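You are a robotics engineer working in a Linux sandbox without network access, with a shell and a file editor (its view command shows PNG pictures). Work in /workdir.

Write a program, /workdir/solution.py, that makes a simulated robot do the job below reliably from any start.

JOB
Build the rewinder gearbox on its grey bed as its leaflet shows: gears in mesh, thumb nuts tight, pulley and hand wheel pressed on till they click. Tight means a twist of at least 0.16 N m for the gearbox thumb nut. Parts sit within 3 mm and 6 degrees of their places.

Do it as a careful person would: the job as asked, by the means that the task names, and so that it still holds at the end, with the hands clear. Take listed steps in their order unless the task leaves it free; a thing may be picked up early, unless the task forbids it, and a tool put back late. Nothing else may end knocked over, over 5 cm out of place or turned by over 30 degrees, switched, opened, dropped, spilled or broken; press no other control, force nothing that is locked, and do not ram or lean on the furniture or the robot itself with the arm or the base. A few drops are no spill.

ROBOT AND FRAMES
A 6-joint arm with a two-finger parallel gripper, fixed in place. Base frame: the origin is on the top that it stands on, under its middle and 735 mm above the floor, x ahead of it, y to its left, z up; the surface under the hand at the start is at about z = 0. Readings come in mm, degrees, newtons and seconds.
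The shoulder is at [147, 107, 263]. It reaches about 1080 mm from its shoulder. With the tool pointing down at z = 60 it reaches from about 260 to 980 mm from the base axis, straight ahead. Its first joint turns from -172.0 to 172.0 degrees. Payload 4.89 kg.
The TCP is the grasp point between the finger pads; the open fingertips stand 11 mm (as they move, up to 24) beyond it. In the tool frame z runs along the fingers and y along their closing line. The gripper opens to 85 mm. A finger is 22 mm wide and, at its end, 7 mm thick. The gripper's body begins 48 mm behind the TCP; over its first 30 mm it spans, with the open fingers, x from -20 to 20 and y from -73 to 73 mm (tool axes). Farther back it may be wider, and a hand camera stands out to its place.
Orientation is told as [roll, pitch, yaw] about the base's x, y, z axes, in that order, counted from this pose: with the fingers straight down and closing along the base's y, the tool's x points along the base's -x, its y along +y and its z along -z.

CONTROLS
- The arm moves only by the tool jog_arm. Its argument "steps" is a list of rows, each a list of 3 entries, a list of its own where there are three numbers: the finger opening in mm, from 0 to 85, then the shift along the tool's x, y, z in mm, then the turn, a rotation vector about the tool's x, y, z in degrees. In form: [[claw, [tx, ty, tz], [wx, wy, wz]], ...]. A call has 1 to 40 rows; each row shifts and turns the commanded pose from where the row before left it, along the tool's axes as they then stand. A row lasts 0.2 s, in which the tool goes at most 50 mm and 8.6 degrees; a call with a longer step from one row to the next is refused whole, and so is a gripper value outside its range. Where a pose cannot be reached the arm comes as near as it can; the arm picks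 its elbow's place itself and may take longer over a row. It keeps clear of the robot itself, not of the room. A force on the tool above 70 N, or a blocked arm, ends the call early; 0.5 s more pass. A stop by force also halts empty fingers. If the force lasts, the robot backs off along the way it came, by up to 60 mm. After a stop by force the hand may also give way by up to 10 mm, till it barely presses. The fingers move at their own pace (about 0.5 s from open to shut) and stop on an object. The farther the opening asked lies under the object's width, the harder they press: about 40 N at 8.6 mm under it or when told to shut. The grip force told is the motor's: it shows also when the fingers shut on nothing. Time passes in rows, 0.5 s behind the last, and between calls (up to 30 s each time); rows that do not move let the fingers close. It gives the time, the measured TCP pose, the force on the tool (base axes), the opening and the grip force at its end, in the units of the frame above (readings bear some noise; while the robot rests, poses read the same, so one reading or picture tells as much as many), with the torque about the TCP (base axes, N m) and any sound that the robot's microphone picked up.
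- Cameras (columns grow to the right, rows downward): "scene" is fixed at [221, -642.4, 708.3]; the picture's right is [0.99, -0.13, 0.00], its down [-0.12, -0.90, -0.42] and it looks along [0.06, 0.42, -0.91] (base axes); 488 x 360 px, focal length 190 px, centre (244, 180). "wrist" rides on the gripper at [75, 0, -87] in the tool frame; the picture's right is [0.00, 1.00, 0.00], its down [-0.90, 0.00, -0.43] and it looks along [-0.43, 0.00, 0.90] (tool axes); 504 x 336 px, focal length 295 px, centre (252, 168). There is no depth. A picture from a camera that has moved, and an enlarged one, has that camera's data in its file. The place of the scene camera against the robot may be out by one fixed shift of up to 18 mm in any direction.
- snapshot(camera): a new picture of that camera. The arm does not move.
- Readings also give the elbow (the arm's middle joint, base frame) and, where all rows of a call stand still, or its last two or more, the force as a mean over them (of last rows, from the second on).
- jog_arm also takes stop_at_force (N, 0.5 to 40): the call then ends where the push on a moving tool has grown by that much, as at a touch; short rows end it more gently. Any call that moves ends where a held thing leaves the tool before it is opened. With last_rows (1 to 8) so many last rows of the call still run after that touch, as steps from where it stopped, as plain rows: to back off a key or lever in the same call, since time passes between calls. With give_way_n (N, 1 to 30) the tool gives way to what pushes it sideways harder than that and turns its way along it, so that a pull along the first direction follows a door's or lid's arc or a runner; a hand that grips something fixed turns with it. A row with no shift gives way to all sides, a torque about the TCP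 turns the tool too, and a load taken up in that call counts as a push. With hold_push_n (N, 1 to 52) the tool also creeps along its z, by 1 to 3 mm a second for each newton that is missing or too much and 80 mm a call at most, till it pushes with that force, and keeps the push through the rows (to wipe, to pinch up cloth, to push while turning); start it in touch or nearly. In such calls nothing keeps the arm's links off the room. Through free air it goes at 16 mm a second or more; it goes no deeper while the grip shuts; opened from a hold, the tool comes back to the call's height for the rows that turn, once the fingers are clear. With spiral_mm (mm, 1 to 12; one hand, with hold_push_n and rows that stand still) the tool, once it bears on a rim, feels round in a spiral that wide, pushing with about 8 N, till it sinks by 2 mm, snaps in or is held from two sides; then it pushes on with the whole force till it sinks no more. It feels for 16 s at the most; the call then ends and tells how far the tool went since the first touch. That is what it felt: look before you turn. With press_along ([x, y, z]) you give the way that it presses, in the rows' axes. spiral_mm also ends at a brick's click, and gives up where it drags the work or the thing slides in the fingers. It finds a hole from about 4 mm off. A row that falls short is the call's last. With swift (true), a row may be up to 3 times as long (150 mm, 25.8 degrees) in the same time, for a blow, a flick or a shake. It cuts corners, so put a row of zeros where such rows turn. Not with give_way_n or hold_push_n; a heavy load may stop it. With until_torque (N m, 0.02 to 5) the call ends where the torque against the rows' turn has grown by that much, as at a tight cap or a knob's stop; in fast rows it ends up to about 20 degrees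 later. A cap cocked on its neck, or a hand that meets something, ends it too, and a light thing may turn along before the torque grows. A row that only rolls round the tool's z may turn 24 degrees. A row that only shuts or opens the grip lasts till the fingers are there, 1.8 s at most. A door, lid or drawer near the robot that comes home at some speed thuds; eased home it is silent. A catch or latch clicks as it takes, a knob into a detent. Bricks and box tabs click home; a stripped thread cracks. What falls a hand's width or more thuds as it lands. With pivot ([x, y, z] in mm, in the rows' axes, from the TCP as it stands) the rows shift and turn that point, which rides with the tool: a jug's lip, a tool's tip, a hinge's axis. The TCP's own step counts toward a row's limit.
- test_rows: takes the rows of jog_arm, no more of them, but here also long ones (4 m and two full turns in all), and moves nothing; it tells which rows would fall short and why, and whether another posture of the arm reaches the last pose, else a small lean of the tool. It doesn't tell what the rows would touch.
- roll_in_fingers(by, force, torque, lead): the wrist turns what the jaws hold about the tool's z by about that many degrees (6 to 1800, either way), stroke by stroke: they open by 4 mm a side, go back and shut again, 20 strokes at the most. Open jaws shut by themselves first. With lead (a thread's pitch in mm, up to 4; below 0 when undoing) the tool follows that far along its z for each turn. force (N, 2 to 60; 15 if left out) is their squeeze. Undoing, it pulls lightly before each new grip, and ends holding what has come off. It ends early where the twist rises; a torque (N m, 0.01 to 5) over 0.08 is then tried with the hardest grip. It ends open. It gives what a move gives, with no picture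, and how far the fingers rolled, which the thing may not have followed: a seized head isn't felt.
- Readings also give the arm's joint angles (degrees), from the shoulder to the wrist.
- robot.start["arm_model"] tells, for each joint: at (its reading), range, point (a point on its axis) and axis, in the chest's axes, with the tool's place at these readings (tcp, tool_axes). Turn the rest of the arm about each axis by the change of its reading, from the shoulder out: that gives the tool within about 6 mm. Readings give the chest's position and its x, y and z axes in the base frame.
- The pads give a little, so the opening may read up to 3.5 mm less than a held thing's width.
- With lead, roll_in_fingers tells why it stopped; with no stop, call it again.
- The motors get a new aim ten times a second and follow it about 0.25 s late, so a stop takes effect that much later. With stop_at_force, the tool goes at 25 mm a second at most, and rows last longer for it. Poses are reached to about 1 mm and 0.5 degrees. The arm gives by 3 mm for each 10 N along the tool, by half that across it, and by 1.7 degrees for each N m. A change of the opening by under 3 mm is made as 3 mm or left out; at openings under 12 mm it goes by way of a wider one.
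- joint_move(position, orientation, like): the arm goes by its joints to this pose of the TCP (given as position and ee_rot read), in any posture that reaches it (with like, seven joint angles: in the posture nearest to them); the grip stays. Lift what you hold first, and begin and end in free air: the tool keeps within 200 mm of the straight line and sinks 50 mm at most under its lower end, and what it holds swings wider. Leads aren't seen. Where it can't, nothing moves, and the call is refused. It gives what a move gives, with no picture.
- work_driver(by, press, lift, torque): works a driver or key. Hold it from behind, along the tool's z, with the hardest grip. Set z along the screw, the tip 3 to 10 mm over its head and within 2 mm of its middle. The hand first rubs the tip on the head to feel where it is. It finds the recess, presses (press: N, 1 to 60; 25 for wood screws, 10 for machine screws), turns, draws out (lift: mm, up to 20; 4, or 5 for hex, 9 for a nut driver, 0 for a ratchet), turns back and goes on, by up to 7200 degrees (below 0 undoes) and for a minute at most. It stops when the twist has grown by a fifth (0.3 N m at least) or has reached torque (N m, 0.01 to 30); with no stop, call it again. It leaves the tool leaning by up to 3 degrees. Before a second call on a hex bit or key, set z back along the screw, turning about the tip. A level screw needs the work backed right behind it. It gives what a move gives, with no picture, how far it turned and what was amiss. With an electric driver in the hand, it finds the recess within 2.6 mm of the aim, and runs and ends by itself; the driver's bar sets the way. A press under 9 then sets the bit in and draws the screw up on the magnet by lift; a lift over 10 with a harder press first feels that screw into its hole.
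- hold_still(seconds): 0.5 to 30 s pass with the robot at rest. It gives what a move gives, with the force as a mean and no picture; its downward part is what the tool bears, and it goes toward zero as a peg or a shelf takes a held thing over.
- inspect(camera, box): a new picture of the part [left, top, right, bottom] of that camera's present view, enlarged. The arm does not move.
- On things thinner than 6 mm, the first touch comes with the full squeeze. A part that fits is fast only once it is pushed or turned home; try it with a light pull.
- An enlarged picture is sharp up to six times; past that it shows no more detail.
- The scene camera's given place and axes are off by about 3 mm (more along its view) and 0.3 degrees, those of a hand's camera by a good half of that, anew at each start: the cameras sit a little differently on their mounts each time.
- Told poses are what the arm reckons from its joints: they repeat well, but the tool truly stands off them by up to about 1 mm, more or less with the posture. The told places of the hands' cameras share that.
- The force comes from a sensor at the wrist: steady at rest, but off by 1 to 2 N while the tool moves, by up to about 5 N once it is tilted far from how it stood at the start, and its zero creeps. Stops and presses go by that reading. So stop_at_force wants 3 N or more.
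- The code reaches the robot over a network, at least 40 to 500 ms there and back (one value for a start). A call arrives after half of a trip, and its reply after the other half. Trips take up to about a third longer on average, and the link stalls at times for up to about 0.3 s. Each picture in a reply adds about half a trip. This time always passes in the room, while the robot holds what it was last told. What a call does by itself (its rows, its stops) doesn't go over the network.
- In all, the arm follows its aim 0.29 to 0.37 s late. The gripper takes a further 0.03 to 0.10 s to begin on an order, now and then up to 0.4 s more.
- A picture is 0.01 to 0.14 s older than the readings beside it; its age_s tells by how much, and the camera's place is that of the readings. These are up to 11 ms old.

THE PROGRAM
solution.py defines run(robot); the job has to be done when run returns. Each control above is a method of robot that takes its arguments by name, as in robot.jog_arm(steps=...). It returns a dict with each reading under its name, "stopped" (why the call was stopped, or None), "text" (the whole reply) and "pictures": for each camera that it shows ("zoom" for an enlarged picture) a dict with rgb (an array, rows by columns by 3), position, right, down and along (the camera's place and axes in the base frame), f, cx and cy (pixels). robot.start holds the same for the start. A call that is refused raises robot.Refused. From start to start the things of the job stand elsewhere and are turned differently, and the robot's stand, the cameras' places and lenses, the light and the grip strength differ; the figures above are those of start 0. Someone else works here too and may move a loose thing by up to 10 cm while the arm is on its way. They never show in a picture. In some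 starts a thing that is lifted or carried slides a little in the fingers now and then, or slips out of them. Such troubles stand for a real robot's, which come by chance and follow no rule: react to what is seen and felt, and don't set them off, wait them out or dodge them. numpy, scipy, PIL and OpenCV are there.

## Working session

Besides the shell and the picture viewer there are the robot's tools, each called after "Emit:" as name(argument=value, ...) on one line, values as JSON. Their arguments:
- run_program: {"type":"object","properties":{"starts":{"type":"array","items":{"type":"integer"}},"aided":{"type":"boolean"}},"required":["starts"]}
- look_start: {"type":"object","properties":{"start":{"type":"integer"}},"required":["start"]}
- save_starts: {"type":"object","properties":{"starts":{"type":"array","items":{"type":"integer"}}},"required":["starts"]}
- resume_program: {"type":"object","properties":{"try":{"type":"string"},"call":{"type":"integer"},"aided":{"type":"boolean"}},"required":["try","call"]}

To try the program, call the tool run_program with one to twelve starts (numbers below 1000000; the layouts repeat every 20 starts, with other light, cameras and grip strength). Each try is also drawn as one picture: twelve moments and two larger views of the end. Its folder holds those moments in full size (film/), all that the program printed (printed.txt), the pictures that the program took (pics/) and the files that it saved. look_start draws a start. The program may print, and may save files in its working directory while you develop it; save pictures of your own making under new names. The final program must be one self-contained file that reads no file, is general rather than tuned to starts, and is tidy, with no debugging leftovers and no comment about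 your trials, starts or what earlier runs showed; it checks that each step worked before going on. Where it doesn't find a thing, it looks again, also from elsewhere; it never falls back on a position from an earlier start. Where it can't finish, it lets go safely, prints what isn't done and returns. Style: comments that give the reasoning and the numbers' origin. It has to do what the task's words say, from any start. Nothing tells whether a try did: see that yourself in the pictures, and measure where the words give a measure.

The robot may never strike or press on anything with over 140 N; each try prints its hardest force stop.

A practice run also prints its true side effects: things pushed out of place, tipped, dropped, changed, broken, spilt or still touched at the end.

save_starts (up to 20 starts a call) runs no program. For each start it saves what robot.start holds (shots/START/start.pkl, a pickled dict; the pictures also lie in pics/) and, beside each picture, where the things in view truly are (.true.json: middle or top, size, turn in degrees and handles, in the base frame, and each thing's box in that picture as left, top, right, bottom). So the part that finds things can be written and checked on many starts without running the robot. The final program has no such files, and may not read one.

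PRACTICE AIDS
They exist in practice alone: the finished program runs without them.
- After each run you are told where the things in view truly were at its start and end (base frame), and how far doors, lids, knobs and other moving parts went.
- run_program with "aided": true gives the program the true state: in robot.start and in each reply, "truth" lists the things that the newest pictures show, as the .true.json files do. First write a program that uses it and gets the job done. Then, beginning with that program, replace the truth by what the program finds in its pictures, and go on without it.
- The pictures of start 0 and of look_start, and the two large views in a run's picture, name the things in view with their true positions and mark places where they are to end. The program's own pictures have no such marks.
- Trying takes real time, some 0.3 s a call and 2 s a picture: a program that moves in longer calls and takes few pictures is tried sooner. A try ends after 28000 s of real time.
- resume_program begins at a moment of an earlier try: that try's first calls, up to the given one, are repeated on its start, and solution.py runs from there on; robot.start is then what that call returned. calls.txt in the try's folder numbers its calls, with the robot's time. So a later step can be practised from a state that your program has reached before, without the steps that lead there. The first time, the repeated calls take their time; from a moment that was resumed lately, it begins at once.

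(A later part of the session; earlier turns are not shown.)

Emit:
run_program(starts=[0,1,2,3,4,5,6,7,8,9], aided=true)

```text
start 0: the program ran to its end; ended at 74 s after 58 calls; force stops 0; side effects: none; picture: runs/012_start0/film.png
truly, at the start (base frame, mm): purple gear wheel middle [677.0, -606.0, 31.0], turned 49.0 degrees; green gear wheel middle [337.0, -111.0, 10.0], turned -48.0 degrees; yellow gear wheel middle [763.0, -530.0, 10.0], turned 40.0 degrees; steel shaft middle [504.0, -245.0, 40.0], turned -17.0 degrees; orange gear wheel middle [384.0, -25.0, 16.0], turned -109.0 degrees; cover pillar middle [683.0, -460.0, 25.0], turned -88.0 degrees; cover pillar middle [540.0, -615.0, 25.0], turned 13.0 degrees; gearbox cover middle [409.0, -528.0, 4.0], turned -70.0 degrees; gearbox thumb nut middle [478.0, -443.0, 7.0], turned 23.0 degrees; gearbox thumb nut middle [875.0, -353.0, 7.0], turned -139.0 degrees; belt pulley middle [619.0, -326.0, 7.0], turned 21.0 degrees; hand wheel middle [599.0, -676.0, 19.0], turned 119.0 degrees; gearbox leaflet middle [686.0, -181.0, 133.0], turned -44.0 degrees; shaft rack middle [455.0, -230.0, 10.0], turned -17.0 degrees
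truly, at the end (base frame, mm): purple gear wheel middle [677.0, -606.0, 31.0], turned 49.0 degrees; green gear wheel middle [337.0, -111.0, 10.0], turned -48.0 degrees; yellow gear wheel middle [763.0, -530.0, 10.0], turned 40.0 degrees; orange gear wheel middle [384.0, -25.0, 16.0], turned -109.0 degrees; cover pillar middle [683.0, -460.0, 25.0], turned -88.0 degrees; cover pillar middle [540.0, -615.0, 25.0], turned 13.0 degrees; gearbox cover middle [409.0, -528.0, 4.0], turned -70.0 degrees; gearbox thumb nut middle [478.0, -443.0, 7.0], turned 23.0 degrees; gearbox thumb nut middle [875.0, -353.0, 7.0], turned -139.0 degrees; belt pulley middle [619.0, -326.0, 7.0], turned 21.0 degrees; hand wheel middle [599.0, -676.0, 19.0], turned 119.0 degrees; gearbox leaflet middle [686.0, -181.0, 133.0], turned -44.0 degrees; black lead plug middle [828.0, -691.0, 6.0], turned -45.0 degrees; black lead plug middle [854.0, -718.0, 6.0], turned -45.0 degrees
bed [ 523.16 -373.61    2.56] -45.16 rms 0.254 [ 73.76  -0.28 -85.68] 0.051
12 views [341  15]

start 1: the program ran to its end; ended at 78 s after 55 calls; force stops 0; side effects: none; picture: runs/012_start1/film.png
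truly, at the start (base frame, mm): steel shaft middle [478.0, -23.0, 40.0], turned -50.0 degrees; purple gear wheel middle [418.0, -376.0, 31.0], turned -115.0 degrees; steel shaft middle [500.0, -49.0, 40.0], turned -50.0 degrees; medium gear spacer middle [293.0, -189.0, 9.0], turned 115.0 degrees; green gear wheel middle [535.0, 50.0, 10.0], turned 109.0 degrees; steel shaft middle [522.0, -75.0, 40.0], turned -50.0 degrees; long gear spacer middle [767.0, -252.0, 14.0], turned 54.0 degrees; yellow gear wheel middle [745.0, -419.0, 10.0], turned 9.0 degrees; steel shaft middle [544.0, -101.0, 40.0], turned -50.0 degrees; extra long gear spacer middle [329.0, -86.0, 19.0], turned -147.0 degrees; orange gear wheel middle [461.0, -170.0, 16.0], turned 158.0 degrees; cover pillar middle [846.0, -382.0, 25.0], turned -138.0 degrees; cover pillar middle [811.0, -307.0, 25.0], turned 143.0 degrees; gearbox cover middle [490.0, -299.0, 4.0], turned 135.0 degrees; gearbox thumb nut middle [610.0, -414.0, 7.0], turned 174.0 degrees; belt pulley middle [671.0, -193.0, 7.0], turned 98.0 degrees
truly, at the end (base frame, mm): steel shaft middle [478.0, -23.0, 40.0], turned -50.0 degrees; short gear spacer middle [703.0, -259.0, 4.0], turned 175.0 degrees; purple gear wheel middle [418.0, -376.0, 31.0], turned -115.0 degrees; steel shaft middle [500.0, -49.0, 40.0], turned -50.0 degrees; medium gear spacer middle [293.0, -189.0, 9.0], turned 115.0 degrees; green gear wheel middle [535.0, 50.0, 10.0], turned 109.0 degrees; steel shaft middle [522.0, -75.0, 40.0], turned -50.0 degrees; long gear spacer middle [767.0, -252.0, 14.0], turned 54.0 degrees; yellow gear wheel middle [745.0, -419.0, 10.0], turned 9.0 degrees; steel shaft middle [544.0, -101.0, 40.0], turned -50.0 degrees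; extra long gear spacer middle [329.0, -86.0, 19.0], turned -147.0 degrees; orange gear wheel middle [461.0, -170.0, 16.0], turned 158.0 degrees; cover pillar middle [846.0, -382.0, 25.0], turned -138.0 degrees; cover pillar middle [811.0, -307.0, 25.0], turned 143.0 degrees; gearbox cover middle [490.0, -299.0, 4.0], turned 135.0 degrees; gearbox thumb nut middle [610.0, -414.0, 7.0], turned 174.0 degrees
bed [ 628.97 -268.84    1.52] -44.85 rms 0.165 [ 72.86   1.06 -85.38] 0.072
11 views [337  13]

start 2: the program ran to its end; ended at 79 s after 56 calls; force stops 0; side effects: none; picture: runs/012_start2/film.png
truly, at the start (base frame, mm): steel shaft middle [323.0, -113.0, 40.0], turned -37.0 degrees; short gear spacer middle [460.0, -224.0, 4.0], turned -60.0 degrees; purple gear wheel middle [729.0, -635.0, 31.0], turned 55.0 degrees; steel shaft middle [350.0, -134.0, 40.0], turned -37.0 degrees; medium gear spacer middle [323.0, -358.0, 9.0], turned 126.0 degrees; green gear wheel middle [253.0, -395.0, 10.0], turned -52.0 degrees; steel shaft middle [378.0, -154.0, 40.0], turned -37.0 degrees; long gear spacer middle [290.0, -342.0, 14.0], turned 117.0 degrees; yellow gear wheel middle [863.0, -432.0, 10.0], turned 83.0 degrees; steel shaft middle [405.0, -174.0, 40.0], turned -37.0 degrees; extra long gear spacer middle [297.0, -272.0, 19.0], turned 68.0 degrees; orange gear wheel middle [257.0, -65.0, 16.0], turned 160.0 degrees; cover pillar middle [634.0, -576.0, 25.0], turned 93.0 degrees; cover pillar middle [569.0, -578.0, 25.0], turned 132.0 degrees; gearbox cover middle [429.0, -480.0, 4.0], turned -25.0 degrees; gearbox thumb nut middle [661.0, -708.0, 7.0], turned 101.0 degrees
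truly, at the end (base frame, mm): steel shaft middle [323.0, -113.0, 40.0], turned -37.0 degrees; purple gear wheel middle [729.0, -635.0, 31.0], turned 55.0 degrees; steel shaft middle [350.0, -134.0, 40.0], turned -37.0 degrees; medium gear spacer middle [323.0, -358.0, 9.0], turned 126.0 degrees; green gear wheel middle [253.0, -395.0, 10.0], turned -52.0 degrees; steel shaft middle [378.0, -154.0, 40.0], turned -37.0 degrees; long gear spacer middle [290.0, -342.0, 14.0], turned 117.0 degrees; yellow gear wheel middle [863.0, -432.0, 10.0], turned 83.0 degrees; steel shaft middle [405.0, -174.0, 40.0], turned -37.0 degrees; extra long gear spacer middle [297.0, -272.0, 19.0], turned 68.0 degrees; orange gear wheel middle [257.0, -65.0, 16.0], turned 160.0 degrees; cover pillar middle [634.0, -576.0, 25.0], turned 93.0 degrees; cover pillar middle [569.0, -578.0, 25.0], turned 132.0 degrees; gearbox cover middle [429.0, -480.0, 4.0], turned -25.0 degrees; gearbox thumb nut middle [661.0, -708.0, 7.0], turned 101.0 degrees; gearbox thumb nut middle [583.0, -290.0, 7.0], turned 50.0 degrees
bed [ 522.55 -374.32    0.5 ] -45.18 rms 0.101 [ 75.61  -0.12 -86.3 ] 0.081
12 views [346   6]

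start 3: the program ran to its end; ended at 86 s after 53 calls; force stops 0; side effects: none; picture: runs/012_start3/film.png
truly, at the start (base frame, mm): purple gear wheel middle [689.0, -572.0, 31.0], turned -104.0 degrees; medium gear spacer middle [269.0, -234.0, 9.0], turned -1.0 degrees; green gear wheel middle [357.0, -392.0, 10.0], turned 61.0 degrees; yellow gear wheel middle [520.0, -616.0, 10.0], turned -57.0 degrees; steel shaft middle [462.0, -178.0, 40.0], turned -62.0 degrees; extra long gear spacer middle [581.0, -156.0, 19.0], turned 144.0 degrees; orange gear wheel middle [308.0, -67.0, 16.0], turned -45.0 degrees; cover pillar middle [785.0, -560.0, 25.0], turned -49.0 degrees; cover pillar middle [621.0, -183.0, 25.0], turned 34.0 degrees; gearbox cover middle [459.0, -321.0, 4.0], turned -49.0 degrees; gearbox thumb nut middle [440.0, -418.0, 7.0], turned 67.0 degrees; gearbox thumb nut middle [737.0, -335.0, 7.0], turned 66.0 degrees; belt pulley middle [752.0, -492.0, 7.0], turned 176.0 degrees; hand wheel middle [904.0, -365.0, 19.0], turned 118.0 degrees
truly, at the end (base frame, mm): short gear spacer middle [741.0, -397.0, 4.0], turned 22.0 degrees; purple gear wheel middle [689.0, -572.0, 31.0], turned -104.0 degrees; green gear wheel middle [357.0, -392.0, 10.0], turned 61.0 degrees; yellow gear wheel middle [520.0, -616.0, 10.0], turned -57.0 degrees; extra long gear spacer middle [581.0, -156.0, 19.0], turned 144.0 degrees; orange gear wheel middle [308.0, -67.0, 16.0], turned -45.0 degrees; cover pillar middle [785.0, -560.0, 25.0], turned -49.0 degrees; cover pillar middle [621.0, -183.0, 25.0], turned 34.0 degrees; gearbox cover middle [459.0, -321.0, 4.0], turned -49.0 degrees; gearbox thumb nut middle [440.0, -418.0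, 7.0], turned 67.0 degrees; gearbox thumb nut middle [737.0, -335.0, 7.0], turned 66.0 degrees; belt pulley middle [752.0, -492.0, 7.0], turned 176.0 degrees; hand wheel middle [904.0, -365.0, 19.0], turned 118.0 degrees; black motor lead middle [845.0, -700.0, 2.0]
bed [ 593.41 -303.6     0.89] -44.82 rms 0.157 [ 73.8   -1.37 -85.9 ] 0.074
11 views [332  19]

start 4: the program ran to its end; ended at 88 s after 61 calls; force stops 0; side effects: none; picture: runs/012_start4/film.png
truly, at the start (base frame, mm): steel shaft middle [467.0, -139.0, 40.0], turned -30.0 degrees; short gear spacer middle [397.0, -296.0, 4.0], turned 121.0 degrees; purple gear wheel middle [819.0, -575.0, 31.0], turned 110.0 degrees; steel shaft middle [496.0, -156.0, 40.0], turned -30.0 degrees; medium gear spacer middle [445.0, -364.0, 9.0], turned 32.0 degrees; green gear wheel middle [326.0, -363.0, 10.0], turned 74.0 degrees; steel shaft middle [526.0, -173.0, 40.0], turned -30.0 degrees; long gear spacer middle [421.0, -175.0, 14.0], turned -73.0 degrees; yellow gear wheel middle [918.0, -399.0, 10.0], turned -114.0 degrees; steel shaft middle [555.0, -190.0, 40.0], turned -30.0 degrees; extra long gear spacer middle [237.0, -210.0, 19.0], turned -24.0 degrees; orange gear wheel middle [186.0, -168.0, 16.0], turned 123.0 degrees; cover pillar middle [704.0, -565.0, 25.0], turned 11.0 degrees; cover pillar middle [544.0, -498.0, 25.0], turned 138.0 degrees; gearbox cover middle [429.0, -536.0, 4.0], turned -8.0 degrees; gearbox thumb nut middle [608.0, -707.0, 7.0], turned 94.0 degrees
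truly, at the end (base frame, mm): steel shaft middle [467.0, -139.0, 40.0], turned -30.0 degrees; short gear spacer middle [397.0, -296.0, 4.0], turned 121.0 degrees; purple gear wheel middle [819.0, -575.0, 31.0], turned 110.0 degrees; steel shaft middle [496.0, -156.0, 40.0], turned -30.0 degrees; medium gear spacer middle [445.0, -364.0, 9.0], turned 32.0 degrees; green gear wheel middle [326.0, -363.0, 10.0], turned 74.0 degrees; steel shaft middle [526.0, -173.0, 40.0], turned -30.0 degrees; long gear spacer middle [421.0, -175.0, 14.0], turned -73.0 degrees; yellow gear wheel middle [918.0, -399.0, 10.0], turned -114.0 degrees; steel shaft middle [555.0, -190.0, 40.0], turned -30.0 degrees; extra long gear spacer middle [237.0, -210.0, 19.0], turned -24.0 degrees; orange gear wheel middle [186.0, -168.0, 16.0], turned 123.0 degrees; cover pillar middle [704.0, -565.0, 25.0], turned 11.0 degrees; cover pillar middle [544.0, -498.0, 25.0], turned 138.0 degrees; gearbox cover middle [429.0, -536.0, 4.0], turned -8.0 degrees; gearbox thumb nut middle [608.0, -707.0, 7.0], turned 94.0 degrees
bed [ 557.87 -338.97    1.72] -45.21 rms 0.223 [ 76.14  -1.66 -85.57] 0.054
13 views [346   6]

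start 5: the program ran to its end; ended at 84 s after 56 calls; force stops 0; side effects: none; picture: runs/012_start5/film.png
truly, at the start (base frame, mm): purple gear wheel middle [510.0, -517.0, 31.0], turned -162.0 degrees; green gear wheel middle [311.0, -219.0, 10.0], turned -60.0 degrees; long gear spacer middle [340.0, -133.0, 14.0], turned -26.0 degrees; yellow gear wheel middle [678.0, -551.0, 10.0], turned 117.0 degrees; extra long gear spacer middle [394.0, -267.0, 19.0], turned -45.0 degrees; orange gear wheel middle [267.0, -120.0, 16.0], turned 31.0 degrees; cover pillar middle [640.0, -498.0, 25.0], turned -40.0 degrees; cover pillar middle [524.0, -241.0, 25.0], turned 66.0 degrees; gearbox cover middle [297.0, -461.0, 4.0], turned -26.0 degrees; gearbox thumb nut middle [700.0, -454.0, 7.0], turned 53.0 degrees; gearbox thumb nut middle [879.0, -448.0, 7.0], turned -88.0 degrees; belt pulley middle [838.0, -594.0, 7.0], turned 106.0 degrees; hand wheel middle [746.0, -612.0, 19.0], turned 2.0 degrees; gearbox leaflet middle [711.0, -184.0, 133.0], turned -45.0 degrees
truly, at the end (base frame, mm): purple gear wheel middle [510.0, -517.0, 31.0], turned -162.0 degrees; green gear wheel middle [311.0, -219.0, 10.0], turned -60.0 degrees; long gear spacer middle [340.0, -133.0, 14.0], turned -26.0 degrees; yellow gear wheel middle [678.0, -551.0, 10.0], turned 117.0 degrees; extra long gear spacer middle [394.0, -267.0, 19.0], turned -45.0 degrees; orange gear wheel middle [267.0, -120.0, 16.0], turned 31.0 degrees; cover pillar middle [640.0, -498.0, 25.0], turned -40.0 degrees; cover pillar middle [524.0, -241.0, 25.0], turned 66.0 degrees; gearbox cover middle [297.0, -461.0, 4.0], turned -26.0 degrees; gearbox thumb nut middle [700.0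, -454.0, 7.0], turned 53.0 degrees; belt pulley middle [838.0, -594.0, 7.0], turned 106.0 degrees; hand wheel middle [746.0, -612.0, 19.0], turned 2.0 degrees
bed [ 558.21 -339.05    2.24] -44.93 rms 0.115 [ 75.03  -2.55 -87.68] 0.069
12 views [342  12]

start 6: the program ran to its end; ended at 101 s after 58 calls; force stops 0; side effects: none; picture: runs/012_start6/film.png
truly, at the start (base frame, mm): short gear spacer middle [366.0, -218.0, 4.0], turned 152.0 degrees; purple gear wheel middle [818.0, -258.0, 31.0], turned -54.0 degrees; green gear wheel middle [520.0, -194.0, 10.0], turned -113.0 degrees; long gear spacer middle [339.0, -181.0, 14.0], turned -31.0 degrees; yellow gear wheel middle [877.0, -522.0, 10.0], turned 55.0 degrees; extra long gear spacer middle [530.0, 128.0, 19.0], turned 9.0 degrees; orange gear wheel middle [574.0, 53.0, 16.0], turned 30.0 degrees; cover pillar middle [873.0, -381.0, 25.0], turned 157.0 degrees; cover pillar middle [838.0, -469.0, 25.0], turned -159.0 degrees; gearbox cover middle [559.0, -505.0, 4.0], turned 148.0 degrees; gearbox thumb nut middle [618.0, -83.0, 7.0], turned 129.0 degrees; gearbox thumb nut middle [578.0, -266.0, 7.0], turned 142.0 degrees; belt pulley middle [964.0, -397.0, 7.0], turned 7.0 degrees; hand wheel middle [653.0, -440.0, 19.0], turned -42.0 degrees
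truly, at the end (base frame, mm): purple gear wheel middle [818.0, -258.0, 31.0], turned -54.0 degrees; green gear wheel middle [520.0, -194.0, 10.0], turned -113.0 degrees; long gear spacer middle [339.0, -181.0, 14.0], turned -31.0 degrees; yellow gear wheel middle [877.0, -522.0, 10.0], turned 55.0 degrees; extra long gear spacer middle [530.0, 128.0, 19.0], turned 9.0 degrees; orange gear wheel middle [574.0, 53.0, 16.0], turned 30.0 degrees; cover pillar middle [873.0, -381.0, 25.0], turned 157.0 degrees; cover pillar middle [838.0, -469.0, 25.0], turned -159.0 degrees; gearbox cover middle [559.0, -505.0, 4.0], turned 148.0 degrees; gearbox thumb nut middle [618.0, -83.0, 7.0], turned 129.0 degrees; gearbox thumb nut middle [578.0, -266.0, 7.0], turned 142.0 degrees; belt pulley middle [964.0, -397.0, 7.0], turned 7.0 degrees; hand wheel middle [653.0, -440.0, 19.0], turned -42.0 degrees; gearbox leaflet middle [847.0, -69.0, 133.0], turned -43.0 degrees
bed [ 664.37 -233.12    1.  ] -45.13 rms 0.17 [ 73.58  -0.21 -86.25] 0.056
12 views [333  10]

start 7: the program ran to its end; ended at 82 s after 53 calls; force stops 0; side effects: none; picture: runs/012_start7/film.png
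truly, at the start (base frame, mm): purple gear wheel middle [647.0, -530.0, 31.0], turned -152.0 degrees; green gear wheel middle [240.0, -264.0, 10.0], turned -141.0 degrees; steel shaft middle [420.0, -164.0, 40.0], turned -48.0 degrees; yellow gear wheel middle [560.0, -624.0, 10.0], turned -49.0 degrees; steel shaft middle [443.0, -189.0, 40.0], turned -48.0 degrees; orange gear wheel middle [249.0, -109.0, 16.0], turned -178.0 degrees; cover pillar middle [561.0, -338.0, 25.0], turned -20.0 degrees; cover pillar middle [478.0, -465.0, 25.0], turned 57.0 degrees; gearbox cover middle [345.0, -554.0, 4.0], turned -141.0 degrees; gearbox thumb nut middle [520.0, -265.0, 7.0], turned -19.0 degrees; gearbox thumb nut middle [540.0, -536.0, 7.0], turned -22.0 degrees; belt pulley middle [727.0, -687.0, 7.0], turned -163.0 degrees; hand wheel middle [766.0, -495.0, 19.0], turned -59.0 degrees; gearbox leaflet middle [659.0, -179.0, 133.0], turned -48.0 degrees; shaft rack middle [408.0, -152.0, 10.0], turned -48.0 degrees
truly, at the end (base frame, mm): steel shaft middle [374.0, -114.0, 40.0], turned -48.0 degrees; short gear spacer middle [298.0, -444.0, 4.0], turned 173.0 degrees; purple gear wheel middle [647.0, -530.0, 31.0], turned -152.0 degrees; steel shaft middle [397.0, -139.0, 40.0], turned -48.0 degrees; green gear wheel middle [240.0, -264.0, 10.0], turned -141.0 degrees; steel shaft middle [420.0, -164.0, 40.0], turned -48.0 degrees; long gear spacer middle [370.0, -19.0, 14.0], turned 105.0 degrees; yellow gear wheel middle [560.0, -624.0, 10.0], turned -49.0 degrees; extra long gear spacer middle [380.0, -373.0, 19.0], turned -44.0 degrees; orange gear wheel middle [249.0, -109.0, 16.0], turned -178.0 degrees; cover pillar middle [561.0, -338.0, 25.0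], turned -20.0 degrees; cover pillar middle [478.0, -465.0, 25.0], turned 57.0 degrees; gearbox cover middle [345.0, -554.0, 4.0], turned -141.0 degrees; gearbox thumb nut middle [520.0, -265.0, 7.0], turned -19.0 degrees; gearbox thumb nut middle [540.0, -536.0, 7.0], turned -22.0 degrees; belt pulley middle [727.0, -687.0, 7.0], turned -163.0 degrees
bed [ 522.92 -374.71    2.76] -45.01 rms 0.17 [ 74.09   1.39 -86.39] 0.065
11 views [343  17]

start 8: the program ran to its end; ended at 82 s after 59 calls; force stops 0; side effects: none; picture: runs/012_start8/film.png
truly, at the start (base frame, mm): steel shaft middle [396.0, -204.0, 40.0], turned -79.0 degrees; short gear spacer middle [237.0, -120.0, 4.0], turned 100.0 degrees; purple gear wheel middle [445.0, -598.0, 31.0], turned -114.0 degrees; steel shaft middle [403.0, -238.0, 40.0], turned -79.0 degrees; medium gear spacer middle [388.0, -397.0, 9.0], turned -69.0 degrees; green gear wheel middle [404.0, 7.0, 10.0], turned 136.0 degrees; steel shaft middle [409.0, -271.0, 40.0], turned -79.0 degrees; long gear spacer middle [294.0, -103.0, 14.0], turned -127.0 degrees; yellow gear wheel middle [742.0, -533.0, 10.0], turned -50.0 degrees; steel shaft middle [416.0, -304.0, 40.0], turned -79.0 degrees; extra long gear spacer middle [312.0, -322.0, 19.0], turned -166.0 degrees; orange gear wheel middle [242.0, -261.0, 16.0], turned -179.0 degrees; cover pillar middle [584.0, -220.0, 25.0], turned 65.0 degrees; cover pillar middle [661.0, -305.0, 25.0], turned 146.0 degrees; gearbox cover middle [443.0, -458.0, 4.0], turned 26.0 degrees; gearbox thumb nut middle [695.0, -467.0, 7.0], turned -112.0 degrees
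truly, at the end (base frame, mm): steel shaft middle [396.0, -204.0, 40.0], turned -79.0 degrees; short gear spacer middle [237.0, -120.0, 4.0], turned 100.0 degrees; purple gear wheel middle [445.0, -598.0, 31.0], turned -114.0 degrees; steel shaft middle [403.0, -238.0, 40.0], turned -79.0 degrees; medium gear spacer middle [388.0, -397.0, 9.0], turned -69.0 degrees; green gear wheel middle [404.0, 7.0, 10.0], turned 136.0 degrees; steel shaft middle [409.0, -271.0, 40.0], turned -79.0 degrees; long gear spacer middle [294.0, -103.0, 14.0], turned -127.0 degrees; yellow gear wheel middle [742.0, -533.0, 10.0], turned -50.0 degrees; steel shaft middle [416.0, -304.0, 40.0], turned -79.0 degrees; extra long gear spacer middle [312.0, -322.0, 19.0], turned -166.0 degrees; orange gear wheel middle [242.0, -261.0, 16.0], turned -179.0 degrees; cover pillar middle [584.0, -220.0, 25.0], turned 65.0 degrees; cover pillar middle [661.0, -305.0, 25.0], turned 146.0 degrees; gearbox cover middle [443.0, -458.0, 4.0], turned 26.0 degrees; gearbox thumb nut middle [695.0, -467.0, 7.0], turned -112.0 degrees
bed [ 558.62 -339.15    1.66] -45.26 rms 0.142 [ 75.89   0.86 -85.06] 0.073
13 views [354   4]

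start 9: the program ran to its end; ended at 91 s after 56 calls; force stops 0; side effects: none; picture: runs/012_start9/film.png
truly, at the start (base frame, mm): short gear spacer middle [676.0, -351.0, 4.0], turned -166.0 degrees; purple gear wheel middle [271.0, -292.0, 31.0], turned -29.0 degrees; medium gear spacer middle [834.0, -115.0, 9.0], turned -34.0 degrees; green gear wheel middle [676.0, -61.0, 10.0], turned 55.0 degrees; steel shaft middle [806.0, -363.0, 40.0], turned 176.0 degrees; long gear spacer middle [822.0, -460.0, 14.0], turned -32.0 degrees; yellow gear wheel middle [415.0, -380.0, 10.0], turned -120.0 degrees; steel shaft middle [772.0, -361.0, 40.0], turned 176.0 degrees; orange gear wheel middle [790.0, -237.0, 16.0], turned -5.0 degrees; cover pillar middle [627.0, -403.0, 25.0], turned 118.0 degrees; cover pillar middle [294.0, -518.0, 25.0], turned 105.0 degrees; gearbox cover middle [397.0, -28.0, 4.0], turned 152.0 degrees; gearbox thumb nut middle [544.0, -400.0, 7.0], turned -56.0 degrees; belt pulley middle [198.0, -139.0, 7.0], turned 131.0 degrees; hand wheel middle [175.0, -216.0, 19.0], turned -64.0 degrees; gearbox leaflet middle [547.0, -544.0, 133.0], turned 180.0 degrees
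truly, at the end (base frame, mm): purple gear wheel middle [271.0, -292.0, 31.0], turned -29.0 degrees; green gear wheel middle [676.0, -61.0, 10.0], turned 55.0 degrees; yellow gear wheel middle [415.0, -380.0, 10.0], turned -120.0 degrees; orange gear wheel middle [790.0, -237.0, 16.0], turned -5.0 degrees; cover pillar middle [627.0, -403.0, 25.0], turned 118.0 degrees; cover pillar middle [294.0, -518.0, 25.0], turned 105.0 degrees; gearbox cover middle [397.0, -28.0, 4.0], turned 152.0 degrees; gearbox thumb nut middle [154.0, -347.0, 7.0], turned -85.0 degrees; belt pulley middle [198.0, -139.0, 7.0], turned 131.0 degrees; hand wheel middle [175.0, -216.0, 19.0], turned -64.0 degrees; black lead plug middle [88.0, -297.0, 6.0], turned -180.0 degrees; black lead plug middle [125.0, -297.0, 6.0], turned 180.0 degrees; yellow lead plug middle [46.0, -297.0, 6.0], turned 180.0 degrees; yellow lead plug middle [9.0, -297.0, 6.0], turned -180.0 degrees; red lead plug middle [-33.0, -297.0, 6.0], turned 180.0 degrees; red lead plug middle [-70.0, -297.0, 6.0], turned -180.0 degrees
bed [ 564.57 -304.78    2.2 ] 179.82 rms 0.121 [ 75.11   0.32 -89.99] 0.068
12 views [358  15]
```

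Emit:
run_program(starts=[10,11,12,13,14,15,16,17,18,19], aided=true)

```text
start 10: the program ran to its end; ended at 94 s after 58 calls; force stops 0; side effects: none; picture: runs/013_start10/film.png
truly, at the start (base frame, mm): short gear spacer middle [529.0, -209.0, 4.0], turned -120.0 degrees; purple gear wheel middle [602.0, -359.0, 31.0], turned -103.0 degrees; medium gear spacer middle [369.0, -373.0, 9.0], turned 15.0 degrees; green gear wheel middle [451.0, -73.0, 10.0], turned -21.0 degrees; steel shaft middle [580.0, -11.0, 40.0], turned -32.0 degrees; yellow gear wheel middle [818.0, -456.0, 10.0], turned -93.0 degrees; steel shaft middle [608.0, -30.0, 40.0], turned -32.0 degrees; extra long gear spacer middle [353.0, -123.0, 19.0], turned -105.0 degrees; orange gear wheel middle [769.0, -201.0, 16.0], turned 98.0 degrees; cover pillar middle [516.0, -145.0, 25.0], turned 176.0 degrees; cover pillar middle [576.0, -289.0, 25.0], turned -62.0 degrees; gearbox cover middle [443.0, -252.0, 4.0], turned -40.0 degrees; gearbox thumb nut middle [535.0, -442.0, 7.0], turned 46.0 degrees; gearbox thumb nut middle [764.0, -553.0, 7.0], turned -168.0 degrees; belt pulley middle [869.0, -386.0, 7.0], turned -13.0 degrees; hand wheel middle [623.0, -614.0, 19.0], turned 110.0 degrees
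truly, at the end (base frame, mm): purple gear wheel middle [602.0, -359.0, 31.0], turned -103.0 degrees; medium gear spacer middle [369.0, -373.0, 9.0], turned 15.0 degrees; green gear wheel middle [451.0, -73.0, 10.0], turned -21.0 degrees; yellow gear wheel middle [818.0, -456.0, 10.0], turned -93.0 degrees; extra long gear spacer middle [353.0, -123.0, 19.0], turned -105.0 degrees; orange gear wheel middle [769.0, -201.0, 16.0], turned 98.0 degrees; cover pillar middle [516.0, -145.0, 25.0], turned 176.0 degrees; cover pillar middle [576.0, -289.0, 25.0], turned -62.0 degrees; gearbox cover middle [443.0, -252.0, 4.0], turned -40.0 degrees; gearbox thumb nut middle [535.0, -442.0, 7.0], turned 46.0 degrees; gearbox thumb nut middle [764.0, -553.0, 7.0], turned -168.0 degrees; belt pulley middle [869.0, -386.0, 7.0], turned -13.0 degrees; hand wheel middle [623.0, -614.0, 19.0], turned 110.0 degrees; gearbox leaflet middle [834.0, -38.0, 133.0], turned -46.0 degrees; black lead plug middle [969.0, -550.0, 6.0], turned -45.0 degrees
bed [ 664.5  -233.68    1.75] -45.19 rms 0.209 [ 74.37  -2.27 -86.07] 0.064
12 views [332  13]

start 11: the program ran to its end; ended at 92 s after 53 calls; force stops 0; side effects: none; picture: runs/013_start11/film.png
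truly, at the start (base frame, mm): steel shaft middle [504.0, 19.0, 40.0], turned -67.0 degrees; short gear spacer middle [315.0, -117.0, 4.0], turned -157.0 degrees; purple gear wheel middle [847.0, -347.0, 31.0], turned -25.0 degrees; steel shaft middle [517.0, -12.0, 40.0], turned -67.0 degrees; medium gear spacer middle [485.0, -103.0, 9.0], turned -34.0 degrees; green gear wheel middle [638.0, -325.0, 10.0], turned -36.0 degrees; steel shaft middle [530.0, -44.0, 40.0], turned -67.0 degrees; yellow gear wheel middle [776.0, -434.0, 10.0], turned -56.0 degrees; steel shaft middle [543.0, -75.0, 40.0], turned -67.0 degrees; extra long gear spacer middle [493.0, -219.0, 19.0], turned -54.0 degrees; orange gear wheel middle [284.0, -258.0, 16.0], turned 52.0 degrees; cover pillar middle [874.0, -424.0, 25.0], turned -49.0 degrees; gearbox cover middle [427.0, -281.0, 4.0], turned 137.0 degrees; gearbox thumb nut middle [559.0, -296.0, 7.0], turned -151.0 degrees; gearbox thumb nut middle [541.0, -413.0, 7.0], turned -97.0 degrees; belt pulley middle [608.0, -403.0, 7.0], turned -33.0 degrees
truly, at the end (base frame, mm): steel shaft middle [504.0, 19.0, 40.0], turned -67.0 degrees; short gear spacer middle [315.0, -117.0, 4.0], turned -157.0 degrees; purple gear wheel middle [847.0, -347.0, 31.0], turned -25.0 degrees; steel shaft middle [517.0, -12.0, 40.0], turned -67.0 degrees; medium gear spacer middle [485.0, -103.0, 9.0], turned -34.0 degrees; green gear wheel middle [638.0, -325.0, 10.0], turned -36.0 degrees; steel shaft middle [530.0, -44.0, 40.0], turned -67.0 degrees; long gear spacer middle [739.0, -198.0, 14.0], turned 108.0 degrees; yellow gear wheel middle [776.0, -434.0, 10.0], turned -56.0 degrees; steel shaft middle [543.0, -75.0, 40.0], turned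 -67.0 degrees; extra long gear spacer middle [493.0, -219.0, 19.0], turned -54.0 degrees; orange gear wheel middle [284.0, -258.0, 16.0], turned 52.0 degrees; cover pillar middle [874.0, -424.0, 25.0], turned -49.0 degrees; gearbox cover middle [427.0, -281.0, 4.0], turned 137.0 degrees; gearbox thumb nut middle [559.0, -296.0, 7.0], turned -151.0 degrees; gearbox thumb nut middle [541.0, -413.0, 7.0], turned -97.0 degrees
bed [ 664.56 -233.36    1.47] -45.11 rms 0.192 [ 75.92   0.86 -86.24] 0.078
11 views [331  20]

start 12: the program ran to its end; ended at 74 s after 56 calls; force stops 0; side effects: none; picture: runs/013_start12/film.png
truly, at the start (base frame, mm): steel shaft middle [404.0, -81.0, 40.0], turned -47.0 degrees; short gear spacer middle [227.0, -272.0, 4.0], turned 17.0 degrees; purple gear wheel middle [848.0, -487.0, 31.0], turned 109.0 degrees; steel shaft middle [428.0, -106.0, 40.0], turned -47.0 degrees; medium gear spacer middle [426.0, -314.0, 9.0], turned 83.0 degrees; green gear wheel middle [351.0, -384.0, 10.0], turned -129.0 degrees; steel shaft middle [451.0, -131.0, 40.0], turned -47.0 degrees; long gear spacer middle [518.0, -206.0, 14.0], turned -36.0 degrees; yellow gear wheel middle [682.0, -497.0, 10.0], turned -58.0 degrees; steel shaft middle [474.0, -155.0, 40.0], turned -47.0 degrees; extra long gear spacer middle [413.0, -227.0, 19.0], turned 34.0 degrees; orange gear wheel middle [288.0, -140.0, 16.0], turned -177.0 degrees; cover pillar middle [715.0, -681.0, 25.0], turned 167.0 degrees; cover pillar middle [616.0, -300.0, 25.0], turned 40.0 degrees; gearbox cover middle [413.0, -472.0, 4.0], turned 69.0 degrees; gearbox thumb nut middle [780.0, -650.0, 7.0], turned 39.0 degrees
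truly, at the end (base frame, mm): steel shaft middle [404.0, -81.0, 40.0], turned -47.0 degrees; short gear spacer middle [227.0, -272.0, 4.0], turned 17.0 degrees; purple gear wheel middle [848.0, -487.0, 31.0], turned 109.0 degrees; steel shaft middle [428.0, -106.0, 40.0], turned -47.0 degrees; medium gear spacer middle [426.0, -314.0, 9.0], turned 83.0 degrees; green gear wheel middle [351.0, -384.0, 10.0], turned -129.0 degrees; steel shaft middle [451.0, -131.0, 40.0], turned -47.0 degrees; long gear spacer middle [518.0, -206.0, 14.0], turned -36.0 degrees; yellow gear wheel middle [682.0, -497.0, 10.0], turned -58.0 degrees; steel shaft middle [474.0, -155.0, 40.0], turned -47.0 degrees; extra long gear spacer middle [413.0, -227.0, 19.0], turned 34.0 degrees; orange gear wheel middle [288.0, -140.0, 16.0], turned -177.0 degrees; cover pillar middle [715.0, -681.0, 25.0], turned 167.0 degrees; cover pillar middle [616.0, -300.0, 25.0], turned 40.0 degrees; gearbox cover middle [413.0, -472.0, 4.0], turned 69.0 degrees; gearbox thumb nut middle [780.0, -650.0, 7.0], turned 39.0 degrees
bed [ 559.15 -339.7     1.72] -45.13 rms 0.106 [ 74.41  -0.17 -85.6 ] 0.075
12 views [353   7]

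start 13: the program ran to its end; ended at 82 s after 58 calls; force stops 0; side effects: none; picture: runs/013_start13/film.png
truly, at the start (base frame, mm): short gear spacer middle [732.0, -203.0, 4.0], turned -80.0 degrees; purple gear wheel middle [835.0, -360.0, 31.0], turned -8.0 degrees; medium gear spacer middle [619.0, -77.0, 9.0], turned 116.0 degrees; green gear wheel middle [386.0, 90.0, 10.0], turned 14.0 degrees; yellow gear wheel middle [631.0, -398.0, 10.0], turned -175.0 degrees; steel shaft middle [599.0, -19.0, 40.0], turned -43.0 degrees; extra long gear spacer middle [527.0, -133.0, 19.0], turned 48.0 degrees; orange gear wheel middle [694.0, -133.0, 16.0], turned -31.0 degrees; cover pillar middle [611.0, -304.0, 25.0], turned -80.0 degrees; cover pillar middle [722.0, -446.0, 25.0], turned -58.0 degrees; gearbox cover middle [408.0, -224.0, 4.0], turned 173.0 degrees; gearbox thumb nut middle [474.0, -344.0, 7.0], turned 50.0 degrees; gearbox thumb nut middle [536.0, -432.0, 7.0], turned -115.0 degrees; belt pulley middle [882.0, -453.0, 7.0], turned -113.0 degrees; hand wheel middle [700.0, -520.0, 19.0], turned 78.0 degrees
truly, at the end (base frame, mm): short gear spacer middle [732.0, -203.0, 4.0], turned -80.0 degrees; purple gear wheel middle [835.0, -360.0, 31.0], turned -8.0 degrees; yellow gear wheel middle [631.0, -398.0, 10.0], turned -175.0 degrees; cover pillar middle [611.0, -304.0, 25.0], turned -80.0 degrees; cover pillar middle [722.0, -446.0, 25.0], turned -58.0 degrees; gearbox cover middle [408.0, -224.0, 4.0], turned 173.0 degrees; gearbox thumb nut middle [536.0, -432.0, 7.0], turned -115.0 degrees; belt pulley middle [882.0, -453.0, 7.0], turned -113.0 degrees; hand wheel middle [700.0, -520.0, 19.0], turned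 78.0 degrees; black motor lead middle [916.0, -630.0, 2.0]; black lead plug middle [969.0, -550.0, 6.0], turned -45.0 degrees
bed [ 663.93 -234.27    1.15] -45.01 rms 0.1 [ 75.09   0.55 -84.3 ] 0.081
12 views [335  16]

start 14: the program ran to its end; ended at 89 s after 56 calls; force stops 0; side effects: none; picture: runs/013_start14/film.png
truly, at the start (base frame, mm): steel shaft middle [404.0, -88.0, 40.0], turned -58.0 degrees; short gear spacer middle [705.0, -222.0, 4.0], turned -76.0 degrees; purple gear wheel middle [763.0, -695.0, 31.0], turned -77.0 degrees; medium gear spacer middle [467.0, -58.0, 9.0], turned -6.0 degrees; green gear wheel middle [534.0, 1.0, 10.0], turned 165.0 degrees; steel shaft middle [440.0, -146.0, 40.0], turned -58.0 degrees; long gear spacer middle [500.0, -82.0, 14.0], turned 22.0 degrees; yellow gear wheel middle [827.0, -355.0, 10.0], turned 128.0 degrees; steel shaft middle [458.0, -174.0, 40.0], turned -58.0 degrees; extra long gear spacer middle [342.0, -304.0, 19.0], turned 116.0 degrees; orange gear wheel middle [207.0, -105.0, 16.0], turned 133.0 degrees; cover pillar middle [854.0, -530.0, 25.0], turned 137.0 degrees; cover pillar middle [739.0, -365.0, 25.0], turned 173.0 degrees; gearbox cover middle [718.0, -491.0, 4.0], turned -44.0 degrees; gearbox thumb nut middle [559.0, -316.0, 7.0], turned -31.0 degrees; gearbox thumb nut middle [529.0, -611.0, 7.0], turned 128.0 degrees
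truly, at the end (base frame, mm): steel shaft middle [404.0, -88.0, 40.0], turned -58.0 degrees; purple gear wheel middle [763.0, -695.0, 31.0], turned -77.0 degrees; green gear wheel middle [534.0, 1.0, 10.0], turned 165.0 degrees; steel shaft middle [440.0, -146.0, 40.0], turned -58.0 degrees; yellow gear wheel middle [827.0, -355.0, 10.0], turned 128.0 degrees; extra long gear spacer middle [342.0, -304.0, 19.0], turned 116.0 degrees; orange gear wheel middle [207.0, -105.0, 16.0], turned 133.0 degrees; cover pillar middle [854.0, -530.0, 25.0], turned 137.0 degrees; cover pillar middle [739.0, -365.0, 25.0], turned 173.0 degrees; gearbox cover middle [718.0, -491.0, 4.0], turned -44.0 degrees; gearbox thumb nut middle [559.0, -316.0, 7.0], turned -31.0 degrees; gearbox thumb nut middle [529.0, -611.0, 7.0], turned 128.0 degrees; belt pulley middle [718.0, -609.0, 7.0], turned -162.0 degrees; hand wheel middle [522.0, -482.0, 19.0], turned 98.0 degrees; gearbox leaflet middle [814.0, -108.0, 133.0], turned -46.0 degrees; black lead plug middle [934.0, -585.0, 6.0], turned -45.0 degrees
bed [ 629.07 -268.42    2.38] -45.09 rms 0.108 [ 74.54  -0.24 -87.32] 0.083
12 views [339  16]

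start 15: the program ran to its end; ended at 71 s after 56 calls; force stops 0; side effects: none; picture: runs/013_start15/film.png
truly, at the start (base frame, mm): steel shaft middle [857.0, -411.0, 40.0], turned 177.0 degrees; short gear spacer middle [587.0, -243.0, 4.0], turned 108.0 degrees; purple gear wheel middle [303.0, -249.0, 31.0], turned 169.0 degrees; steel shaft middle [823.0, -409.0, 40.0], turned 177.0 degrees; green gear wheel middle [899.0, -302.0, 10.0], turned -81.0 degrees; steel shaft middle [789.0, -407.0, 40.0], turned 177.0 degrees; long gear spacer middle [422.0, -136.0, 14.0], turned 7.0 degrees; yellow gear wheel middle [441.0, -51.0, 10.0], turned 78.0 degrees; steel shaft middle [755.0, -406.0, 40.0], turned 177.0 degrees; orange gear wheel middle [795.0, -333.0, 16.0], turned -29.0 degrees; cover pillar middle [494.0, -368.0, 25.0], turned -92.0 degrees; cover pillar middle [163.0, -303.0, 25.0], turned 109.0 degrees; gearbox cover middle [841.0, -96.0, 4.0], turned 159.0 degrees; gearbox thumb nut middle [526.0, -106.0, 7.0], turned 162.0 degrees; gearbox thumb nut middle [384.0, -290.0, 7.0], turned -115.0 degrees; belt pulley middle [338.0, -354.0, 7.0], turned -76.0 degrees
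truly, at the end (base frame, mm): steel shaft middle [857.0, -411.0, 40.0], turned 177.0 degrees; purple gear wheel middle [303.0, -249.0, 31.0], turned 169.0 degrees; steel shaft middle [823.0, -409.0, 40.0], turned 177.0 degrees; medium gear spacer middle [973.0, -265.0, 9.0], turned 71.0 degrees; green gear wheel middle [899.0, -302.0, 10.0], turned -81.0 degrees; steel shaft middle [789.0, -407.0, 40.0], turned 177.0 degrees; long gear spacer middle [422.0, -136.0, 14.0], turned 7.0 degrees; yellow gear wheel middle [441.0, -51.0, 10.0], turned 78.0 degrees; steel shaft middle [755.0, -406.0, 40.0], turned 177.0 degrees; extra long gear spacer middle [748.0, -577.0, 19.0], turned -123.0 degrees; orange gear wheel middle [795.0, -333.0, 16.0], turned -29.0 degrees; cover pillar middle [494.0, -368.0, 25.0], turned -92.0 degrees; cover pillar middle [163.0, -303.0, 25.0], turned 109.0 degrees; gearbox cover middle [841.0, -96.0, 4.0], turned 159.0 degrees; gearbox thumb nut middle [384.0, -290.0, 7.0], turned -115.0 degrees; belt pulley middle [338.0, -354.0, 7.0], turned -76.0 degrees
bed [ 564.79 -305.12    1.55] -179.98 rms 0.131 [ 74.62  -0.64 -84.87] 0.056
12 views [360  14]

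start 16: the program ran to its end; ended at 72 s after 56 calls; force stops 0; side effects: none; picture: runs/013_start16/film.png
truly, at the start (base frame, mm): short gear spacer middle [552.0, -175.0, 4.0], turned 173.0 degrees; purple gear wheel middle [233.0, -348.0, 31.0], turned 169.0 degrees; medium gear spacer middle [918.0, -59.0, 9.0], turned -172.0 degrees; green gear wheel middle [654.0, -398.0, 10.0], turned -1.0 degrees; steel shaft middle [786.0, -336.0, 40.0], turned -161.0 degrees; long gear spacer middle [503.0, -182.0, 14.0], turned -174.0 degrees; yellow gear wheel middle [460.0, -391.0, 10.0], turned -47.0 degrees; steel shaft middle [754.0, -347.0, 40.0], turned -161.0 degrees; extra long gear spacer middle [686.0, -167.0, 19.0], turned 87.0 degrees; orange gear wheel middle [964.0, -331.0, 16.0], turned -119.0 degrees; cover pillar middle [454.0, -210.0, 25.0], turned 44.0 degrees; cover pillar middle [590.0, -401.0, 25.0], turned 168.0 degrees; gearbox cover middle [646.0, -229.0, 4.0], turned 174.0 degrees; gearbox thumb nut middle [408.0, -131.0, 7.0], turned -161.0 degrees; gearbox thumb nut middle [290.0, -421.0, 7.0], turned -12.0 degrees; belt pulley middle [299.0, -182.0, 7.0], turned 179.0 degrees
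truly, at the end (base frame, mm): short gear spacer middle [552.0, -175.0, 4.0], turned 173.0 degrees; purple gear wheel middle [233.0, -348.0, 31.0], turned 169.0 degrees; medium gear spacer middle [918.0, -59.0, 9.0], turned -172.0 degrees; green gear wheel middle [654.0, -398.0, 10.0], turned -1.0 degrees; long gear spacer middle [503.0, -182.0, 14.0], turned -174.0 degrees; yellow gear wheel middle [460.0, -391.0, 10.0], turned -47.0 degrees; extra long gear spacer middle [686.0, -167.0, 19.0], turned 87.0 degrees; orange gear wheel middle [964.0, -331.0, 16.0], turned -119.0 degrees; cover pillar middle [454.0, -210.0, 25.0], turned 44.0 degrees; cover pillar middle [590.0, -401.0, 25.0], turned 168.0 degrees; gearbox cover middle [646.0, -229.0, 4.0], turned 174.0 degrees; gearbox thumb nut middle [408.0, -131.0, 7.0], turned -161.0 degrees; belt pulley middle [299.0, -182.0, 7.0], turned 179.0 degrees; hand wheel middle [375.0, -263.0, 19.0], turned 66.0 degrees
bed [ 565.65 -305.26    1.53] 179.94 rms 0.103 [ 74.32   0.56 -86.43] 0.077
12 views [352  19]

start 17: the program ran to its end; ended at 85 s after 59 calls; force stops 0; side effects: none; picture: runs/013_start17/film.png
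truly, at the start (base frame, mm): steel shaft middle [497.0, -53.0, 40.0], turned -15.0 degrees; short gear spacer middle [569.0, -390.0, 4.0], turned 59.0 degrees; purple gear wheel middle [904.0, -311.0, 31.0], turned -131.0 degrees; steel shaft middle [530.0, -62.0, 40.0], turned -15.0 degrees; medium gear spacer middle [475.0, -163.0, 9.0], turned -129.0 degrees; green gear wheel middle [457.0, -342.0, 10.0], turned -89.0 degrees; steel shaft middle [563.0, -70.0, 40.0], turned -15.0 degrees; yellow gear wheel middle [635.0, -292.0, 10.0], turned -39.0 degrees; steel shaft middle [596.0, -79.0, 40.0], turned -15.0 degrees; extra long gear spacer middle [304.0, -127.0, 19.0], turned -89.0 degrees; orange gear wheel middle [378.0, 8.0, 16.0], turned 147.0 degrees; cover pillar middle [814.0, -478.0, 25.0], turned -55.0 degrees; cover pillar middle [754.0, -596.0, 25.0], turned -81.0 degrees; gearbox cover middle [572.0, -318.0, 4.0], turned -47.0 degrees; gearbox thumb nut middle [728.0, -194.0, 7.0], turned 162.0 degrees; gearbox thumb nut middle [546.0, -207.0, 7.0], turned 101.0 degrees
truly, at the end (base frame, mm): purple gear wheel middle [904.0, -311.0, 31.0], turned -131.0 degrees; green gear wheel middle [457.0, -342.0, 10.0], turned -89.0 degrees; long gear spacer middle [836.0, -279.0, 14.0], turned -179.0 degrees; yellow gear wheel middle [635.0, -292.0, 10.0], turned -39.0 degrees; extra long gear spacer middle [304.0, -127.0, 19.0], turned -89.0 degrees; orange gear wheel middle [378.0, 8.0, 16.0], turned 147.0 degrees; cover pillar middle [814.0, -478.0, 25.0], turned -55.0 degrees; cover pillar middle [754.0, -596.0, 25.0], turned -81.0 degrees; gearbox cover middle [572.0, -318.0, 4.0], turned -47.0 degrees; gearbox thumb nut middle [728.0, -194.0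, 7.0], turned 162.0 degrees; gearbox thumb nut middle [546.0, -207.0, 7.0], turned 101.0 degrees; belt pulley middle [914.0, -459.0, 7.0], turned 84.0 degrees; hand wheel middle [591.0, -475.0, 19.0], turned -81.0 degrees; gearbox leaflet middle [765.0, 8.0, 133.0], turned -39.0 degrees; shaft rack middle [547.0, -66.0, 10.0], turned -15.0 degrees
bed [ 663.84 -232.96    1.16] -44.95 rms 0.133 [ 76.78  -1.15 -86.72] 0.066
13 views [342   9]

start 18: the program ran to its end; ended at 83 s after 56 calls; force stops 0; side effects: none; picture: runs/013_start18/film.png
truly, at the start (base frame, mm): steel shaft middle [443.0, -108.0, 40.0], turned -44.0 degrees; purple gear wheel middle [636.0, -277.0, 31.0], turned 111.0 degrees; medium gear spacer middle [329.0, -322.0, 9.0], turned -101.0 degrees; green gear wheel middle [342.0, -40.0, 10.0], turned -152.0 degrees; long gear spacer middle [542.0, -512.0, 14.0], turned -110.0 degrees; yellow gear wheel middle [800.0, -621.0, 10.0], turned 110.0 degrees; steel shaft middle [516.0, -179.0, 40.0], turned -44.0 degrees; extra long gear spacer middle [550.0, -207.0, 19.0], turned 37.0 degrees; orange gear wheel middle [499.0, -423.0, 16.0], turned 100.0 degrees; cover pillar middle [774.0, -420.0, 25.0], turned 105.0 degrees; cover pillar middle [512.0, -606.0, 25.0], turned -167.0 degrees; gearbox cover middle [351.0, -415.0, 4.0], turned 59.0 degrees; gearbox thumb nut middle [416.0, -549.0, 7.0], turned -120.0 degrees; gearbox thumb nut middle [473.0, -507.0, 7.0], turned 64.0 degrees; belt pulley middle [664.0, -776.0, 7.0], turned 134.0 degrees; hand wheel middle [642.0, -566.0, 19.0], turned 141.0 degrees
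truly, at the end (base frame, mm): steel shaft middle [443.0, -108.0, 40.0], turned -44.0 degrees; short gear spacer middle [339.0, -247.0, 4.0], turned -150.0 degrees; purple gear wheel middle [636.0, -277.0, 31.0], turned 111.0 degrees; steel shaft middle [467.0, -132.0, 40.0], turned -44.0 degrees; medium gear spacer middle [329.0, -322.0, 9.0], turned -101.0 degrees; green gear wheel middle [342.0, -40.0, 10.0], turned -152.0 degrees; steel shaft middle [492.0, -156.0, 40.0], turned -44.0 degrees; long gear spacer middle [542.0, -512.0, 14.0], turned -110.0 degrees; yellow gear wheel middle [800.0, -621.0, 10.0], turned 110.0 degrees; steel shaft middle [516.0, -179.0, 40.0], turned -44.0 degrees; extra long gear spacer middle [550.0, -207.0, 19.0], turned 37.0 degrees; orange gear wheel middle [499.0, -423.0, 16.0], turned 100.0 degrees; cover pillar middle [774.0, -420.0, 25.0], turned 105.0 degrees; cover pillar middle [512.0, -606.0, 25.0], turned -167.0 degrees; gearbox cover middle [351.0, -415.0, 4.0], turned 59.0 degrees; gearbox thumb nut middle [416.0, -549.0, 7.0], turned -120.0 degrees
bed [ 558.3  -339.32    2.03] -44.91 rms 0.209 [ 75.3   -2.26 -85.15] 0.072
12 views [350  10]

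start 19: the program ran to its end; ended at 83 s after 62 calls; force stops 0; side effects: none; picture: runs/013_start19/film.png
truly, at the start (base frame, mm): purple gear wheel middle [856.0, 220.0, 31.0], turned 51.0 degrees; medium gear spacer middle [416.0, 289.0, 9.0], turned -17.0 degrees; green gear wheel middle [493.0, -39.0, 10.0], turned 7.0 degrees; steel shaft middle [309.0, 188.0, 40.0], turned -26.0 degrees; long gear spacer middle [533.0, 281.0, 14.0], turned -1.0 degrees; yellow gear wheel middle [942.0, 221.0, 10.0], turned -96.0 degrees; steel shaft middle [340.0, 173.0, 40.0], turned -26.0 degrees; extra long gear spacer middle [688.0, 48.0, 19.0], turned -4.0 degrees; orange gear wheel middle [256.0, 411.0, 16.0], turned 65.0 degrees; cover pillar middle [529.0, 26.0, 25.0], turned -169.0 degrees; cover pillar middle [627.0, 157.0, 25.0], turned -67.0 degrees; gearbox cover middle [529.0, 89.0, 4.0], turned 9.0 degrees; gearbox thumb nut middle [697.0, -45.0, 7.0], turned -106.0 degrees; gearbox thumb nut middle [528.0, 153.0, 7.0], turned 11.0 degrees; hand wheel middle [869.0, 37.0, 19.0], turned -149.0 degrees; gearbox leaflet middle [585.0, 451.0, 133.0], turned 0.0 degrees
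truly, at the end (base frame, mm): short gear spacer middle [294.0, 91.0, 4.0], turned -97.0 degrees; purple gear wheel middle [856.0, 220.0, 31.0], turned 51.0 degrees; green gear wheel middle [493.0, -39.0, 10.0], turned 7.0 degrees; yellow gear wheel middle [942.0, 221.0, 10.0], turned -96.0 degrees; extra long gear spacer middle [688.0, 48.0, 19.0], turned -4.0 degrees; cover pillar middle [529.0, 26.0, 25.0], turned -169.0 degrees; cover pillar middle [627.0, 157.0, 25.0], turned -67.0 degrees; gearbox cover middle [529.0, 89.0, 4.0], turned 9.0 degrees; gearbox thumb nut middle [697.0, -45.0, 7.0], turned -106.0 degrees; gearbox thumb nut middle [528.0, 153.0, 7.0], turned 11.0 degrees; hand wheel middle [869.0, 37.0, 19.0], turned -149.0 degrees; brown flat box lid flap middle [150.0, -437.0, 2.0], turned to 0.0 degrees (shut 90.0, open 0.0); brown flat box right lid wing middle [257.0, -537.0, 2.0], turned to 0.0 degrees (shut 90.0, open 0.0)
truly, parts that move: brown flat box lid flap turns from 90 (shut) to 0 (open) degrees: 0 at the start, 0 to 0 on the way, 0 at the end; brown flat box right lid wing turns from 90 (shut) to 0 (open) degrees: 0 at the start, 0 to 0 on the way, 0 at the end
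bed [549.21 204.75   0.89] 0.03 rms 0.162 [ 72.34   0.07 -82.37] 0.058
14 views [365   6]
```

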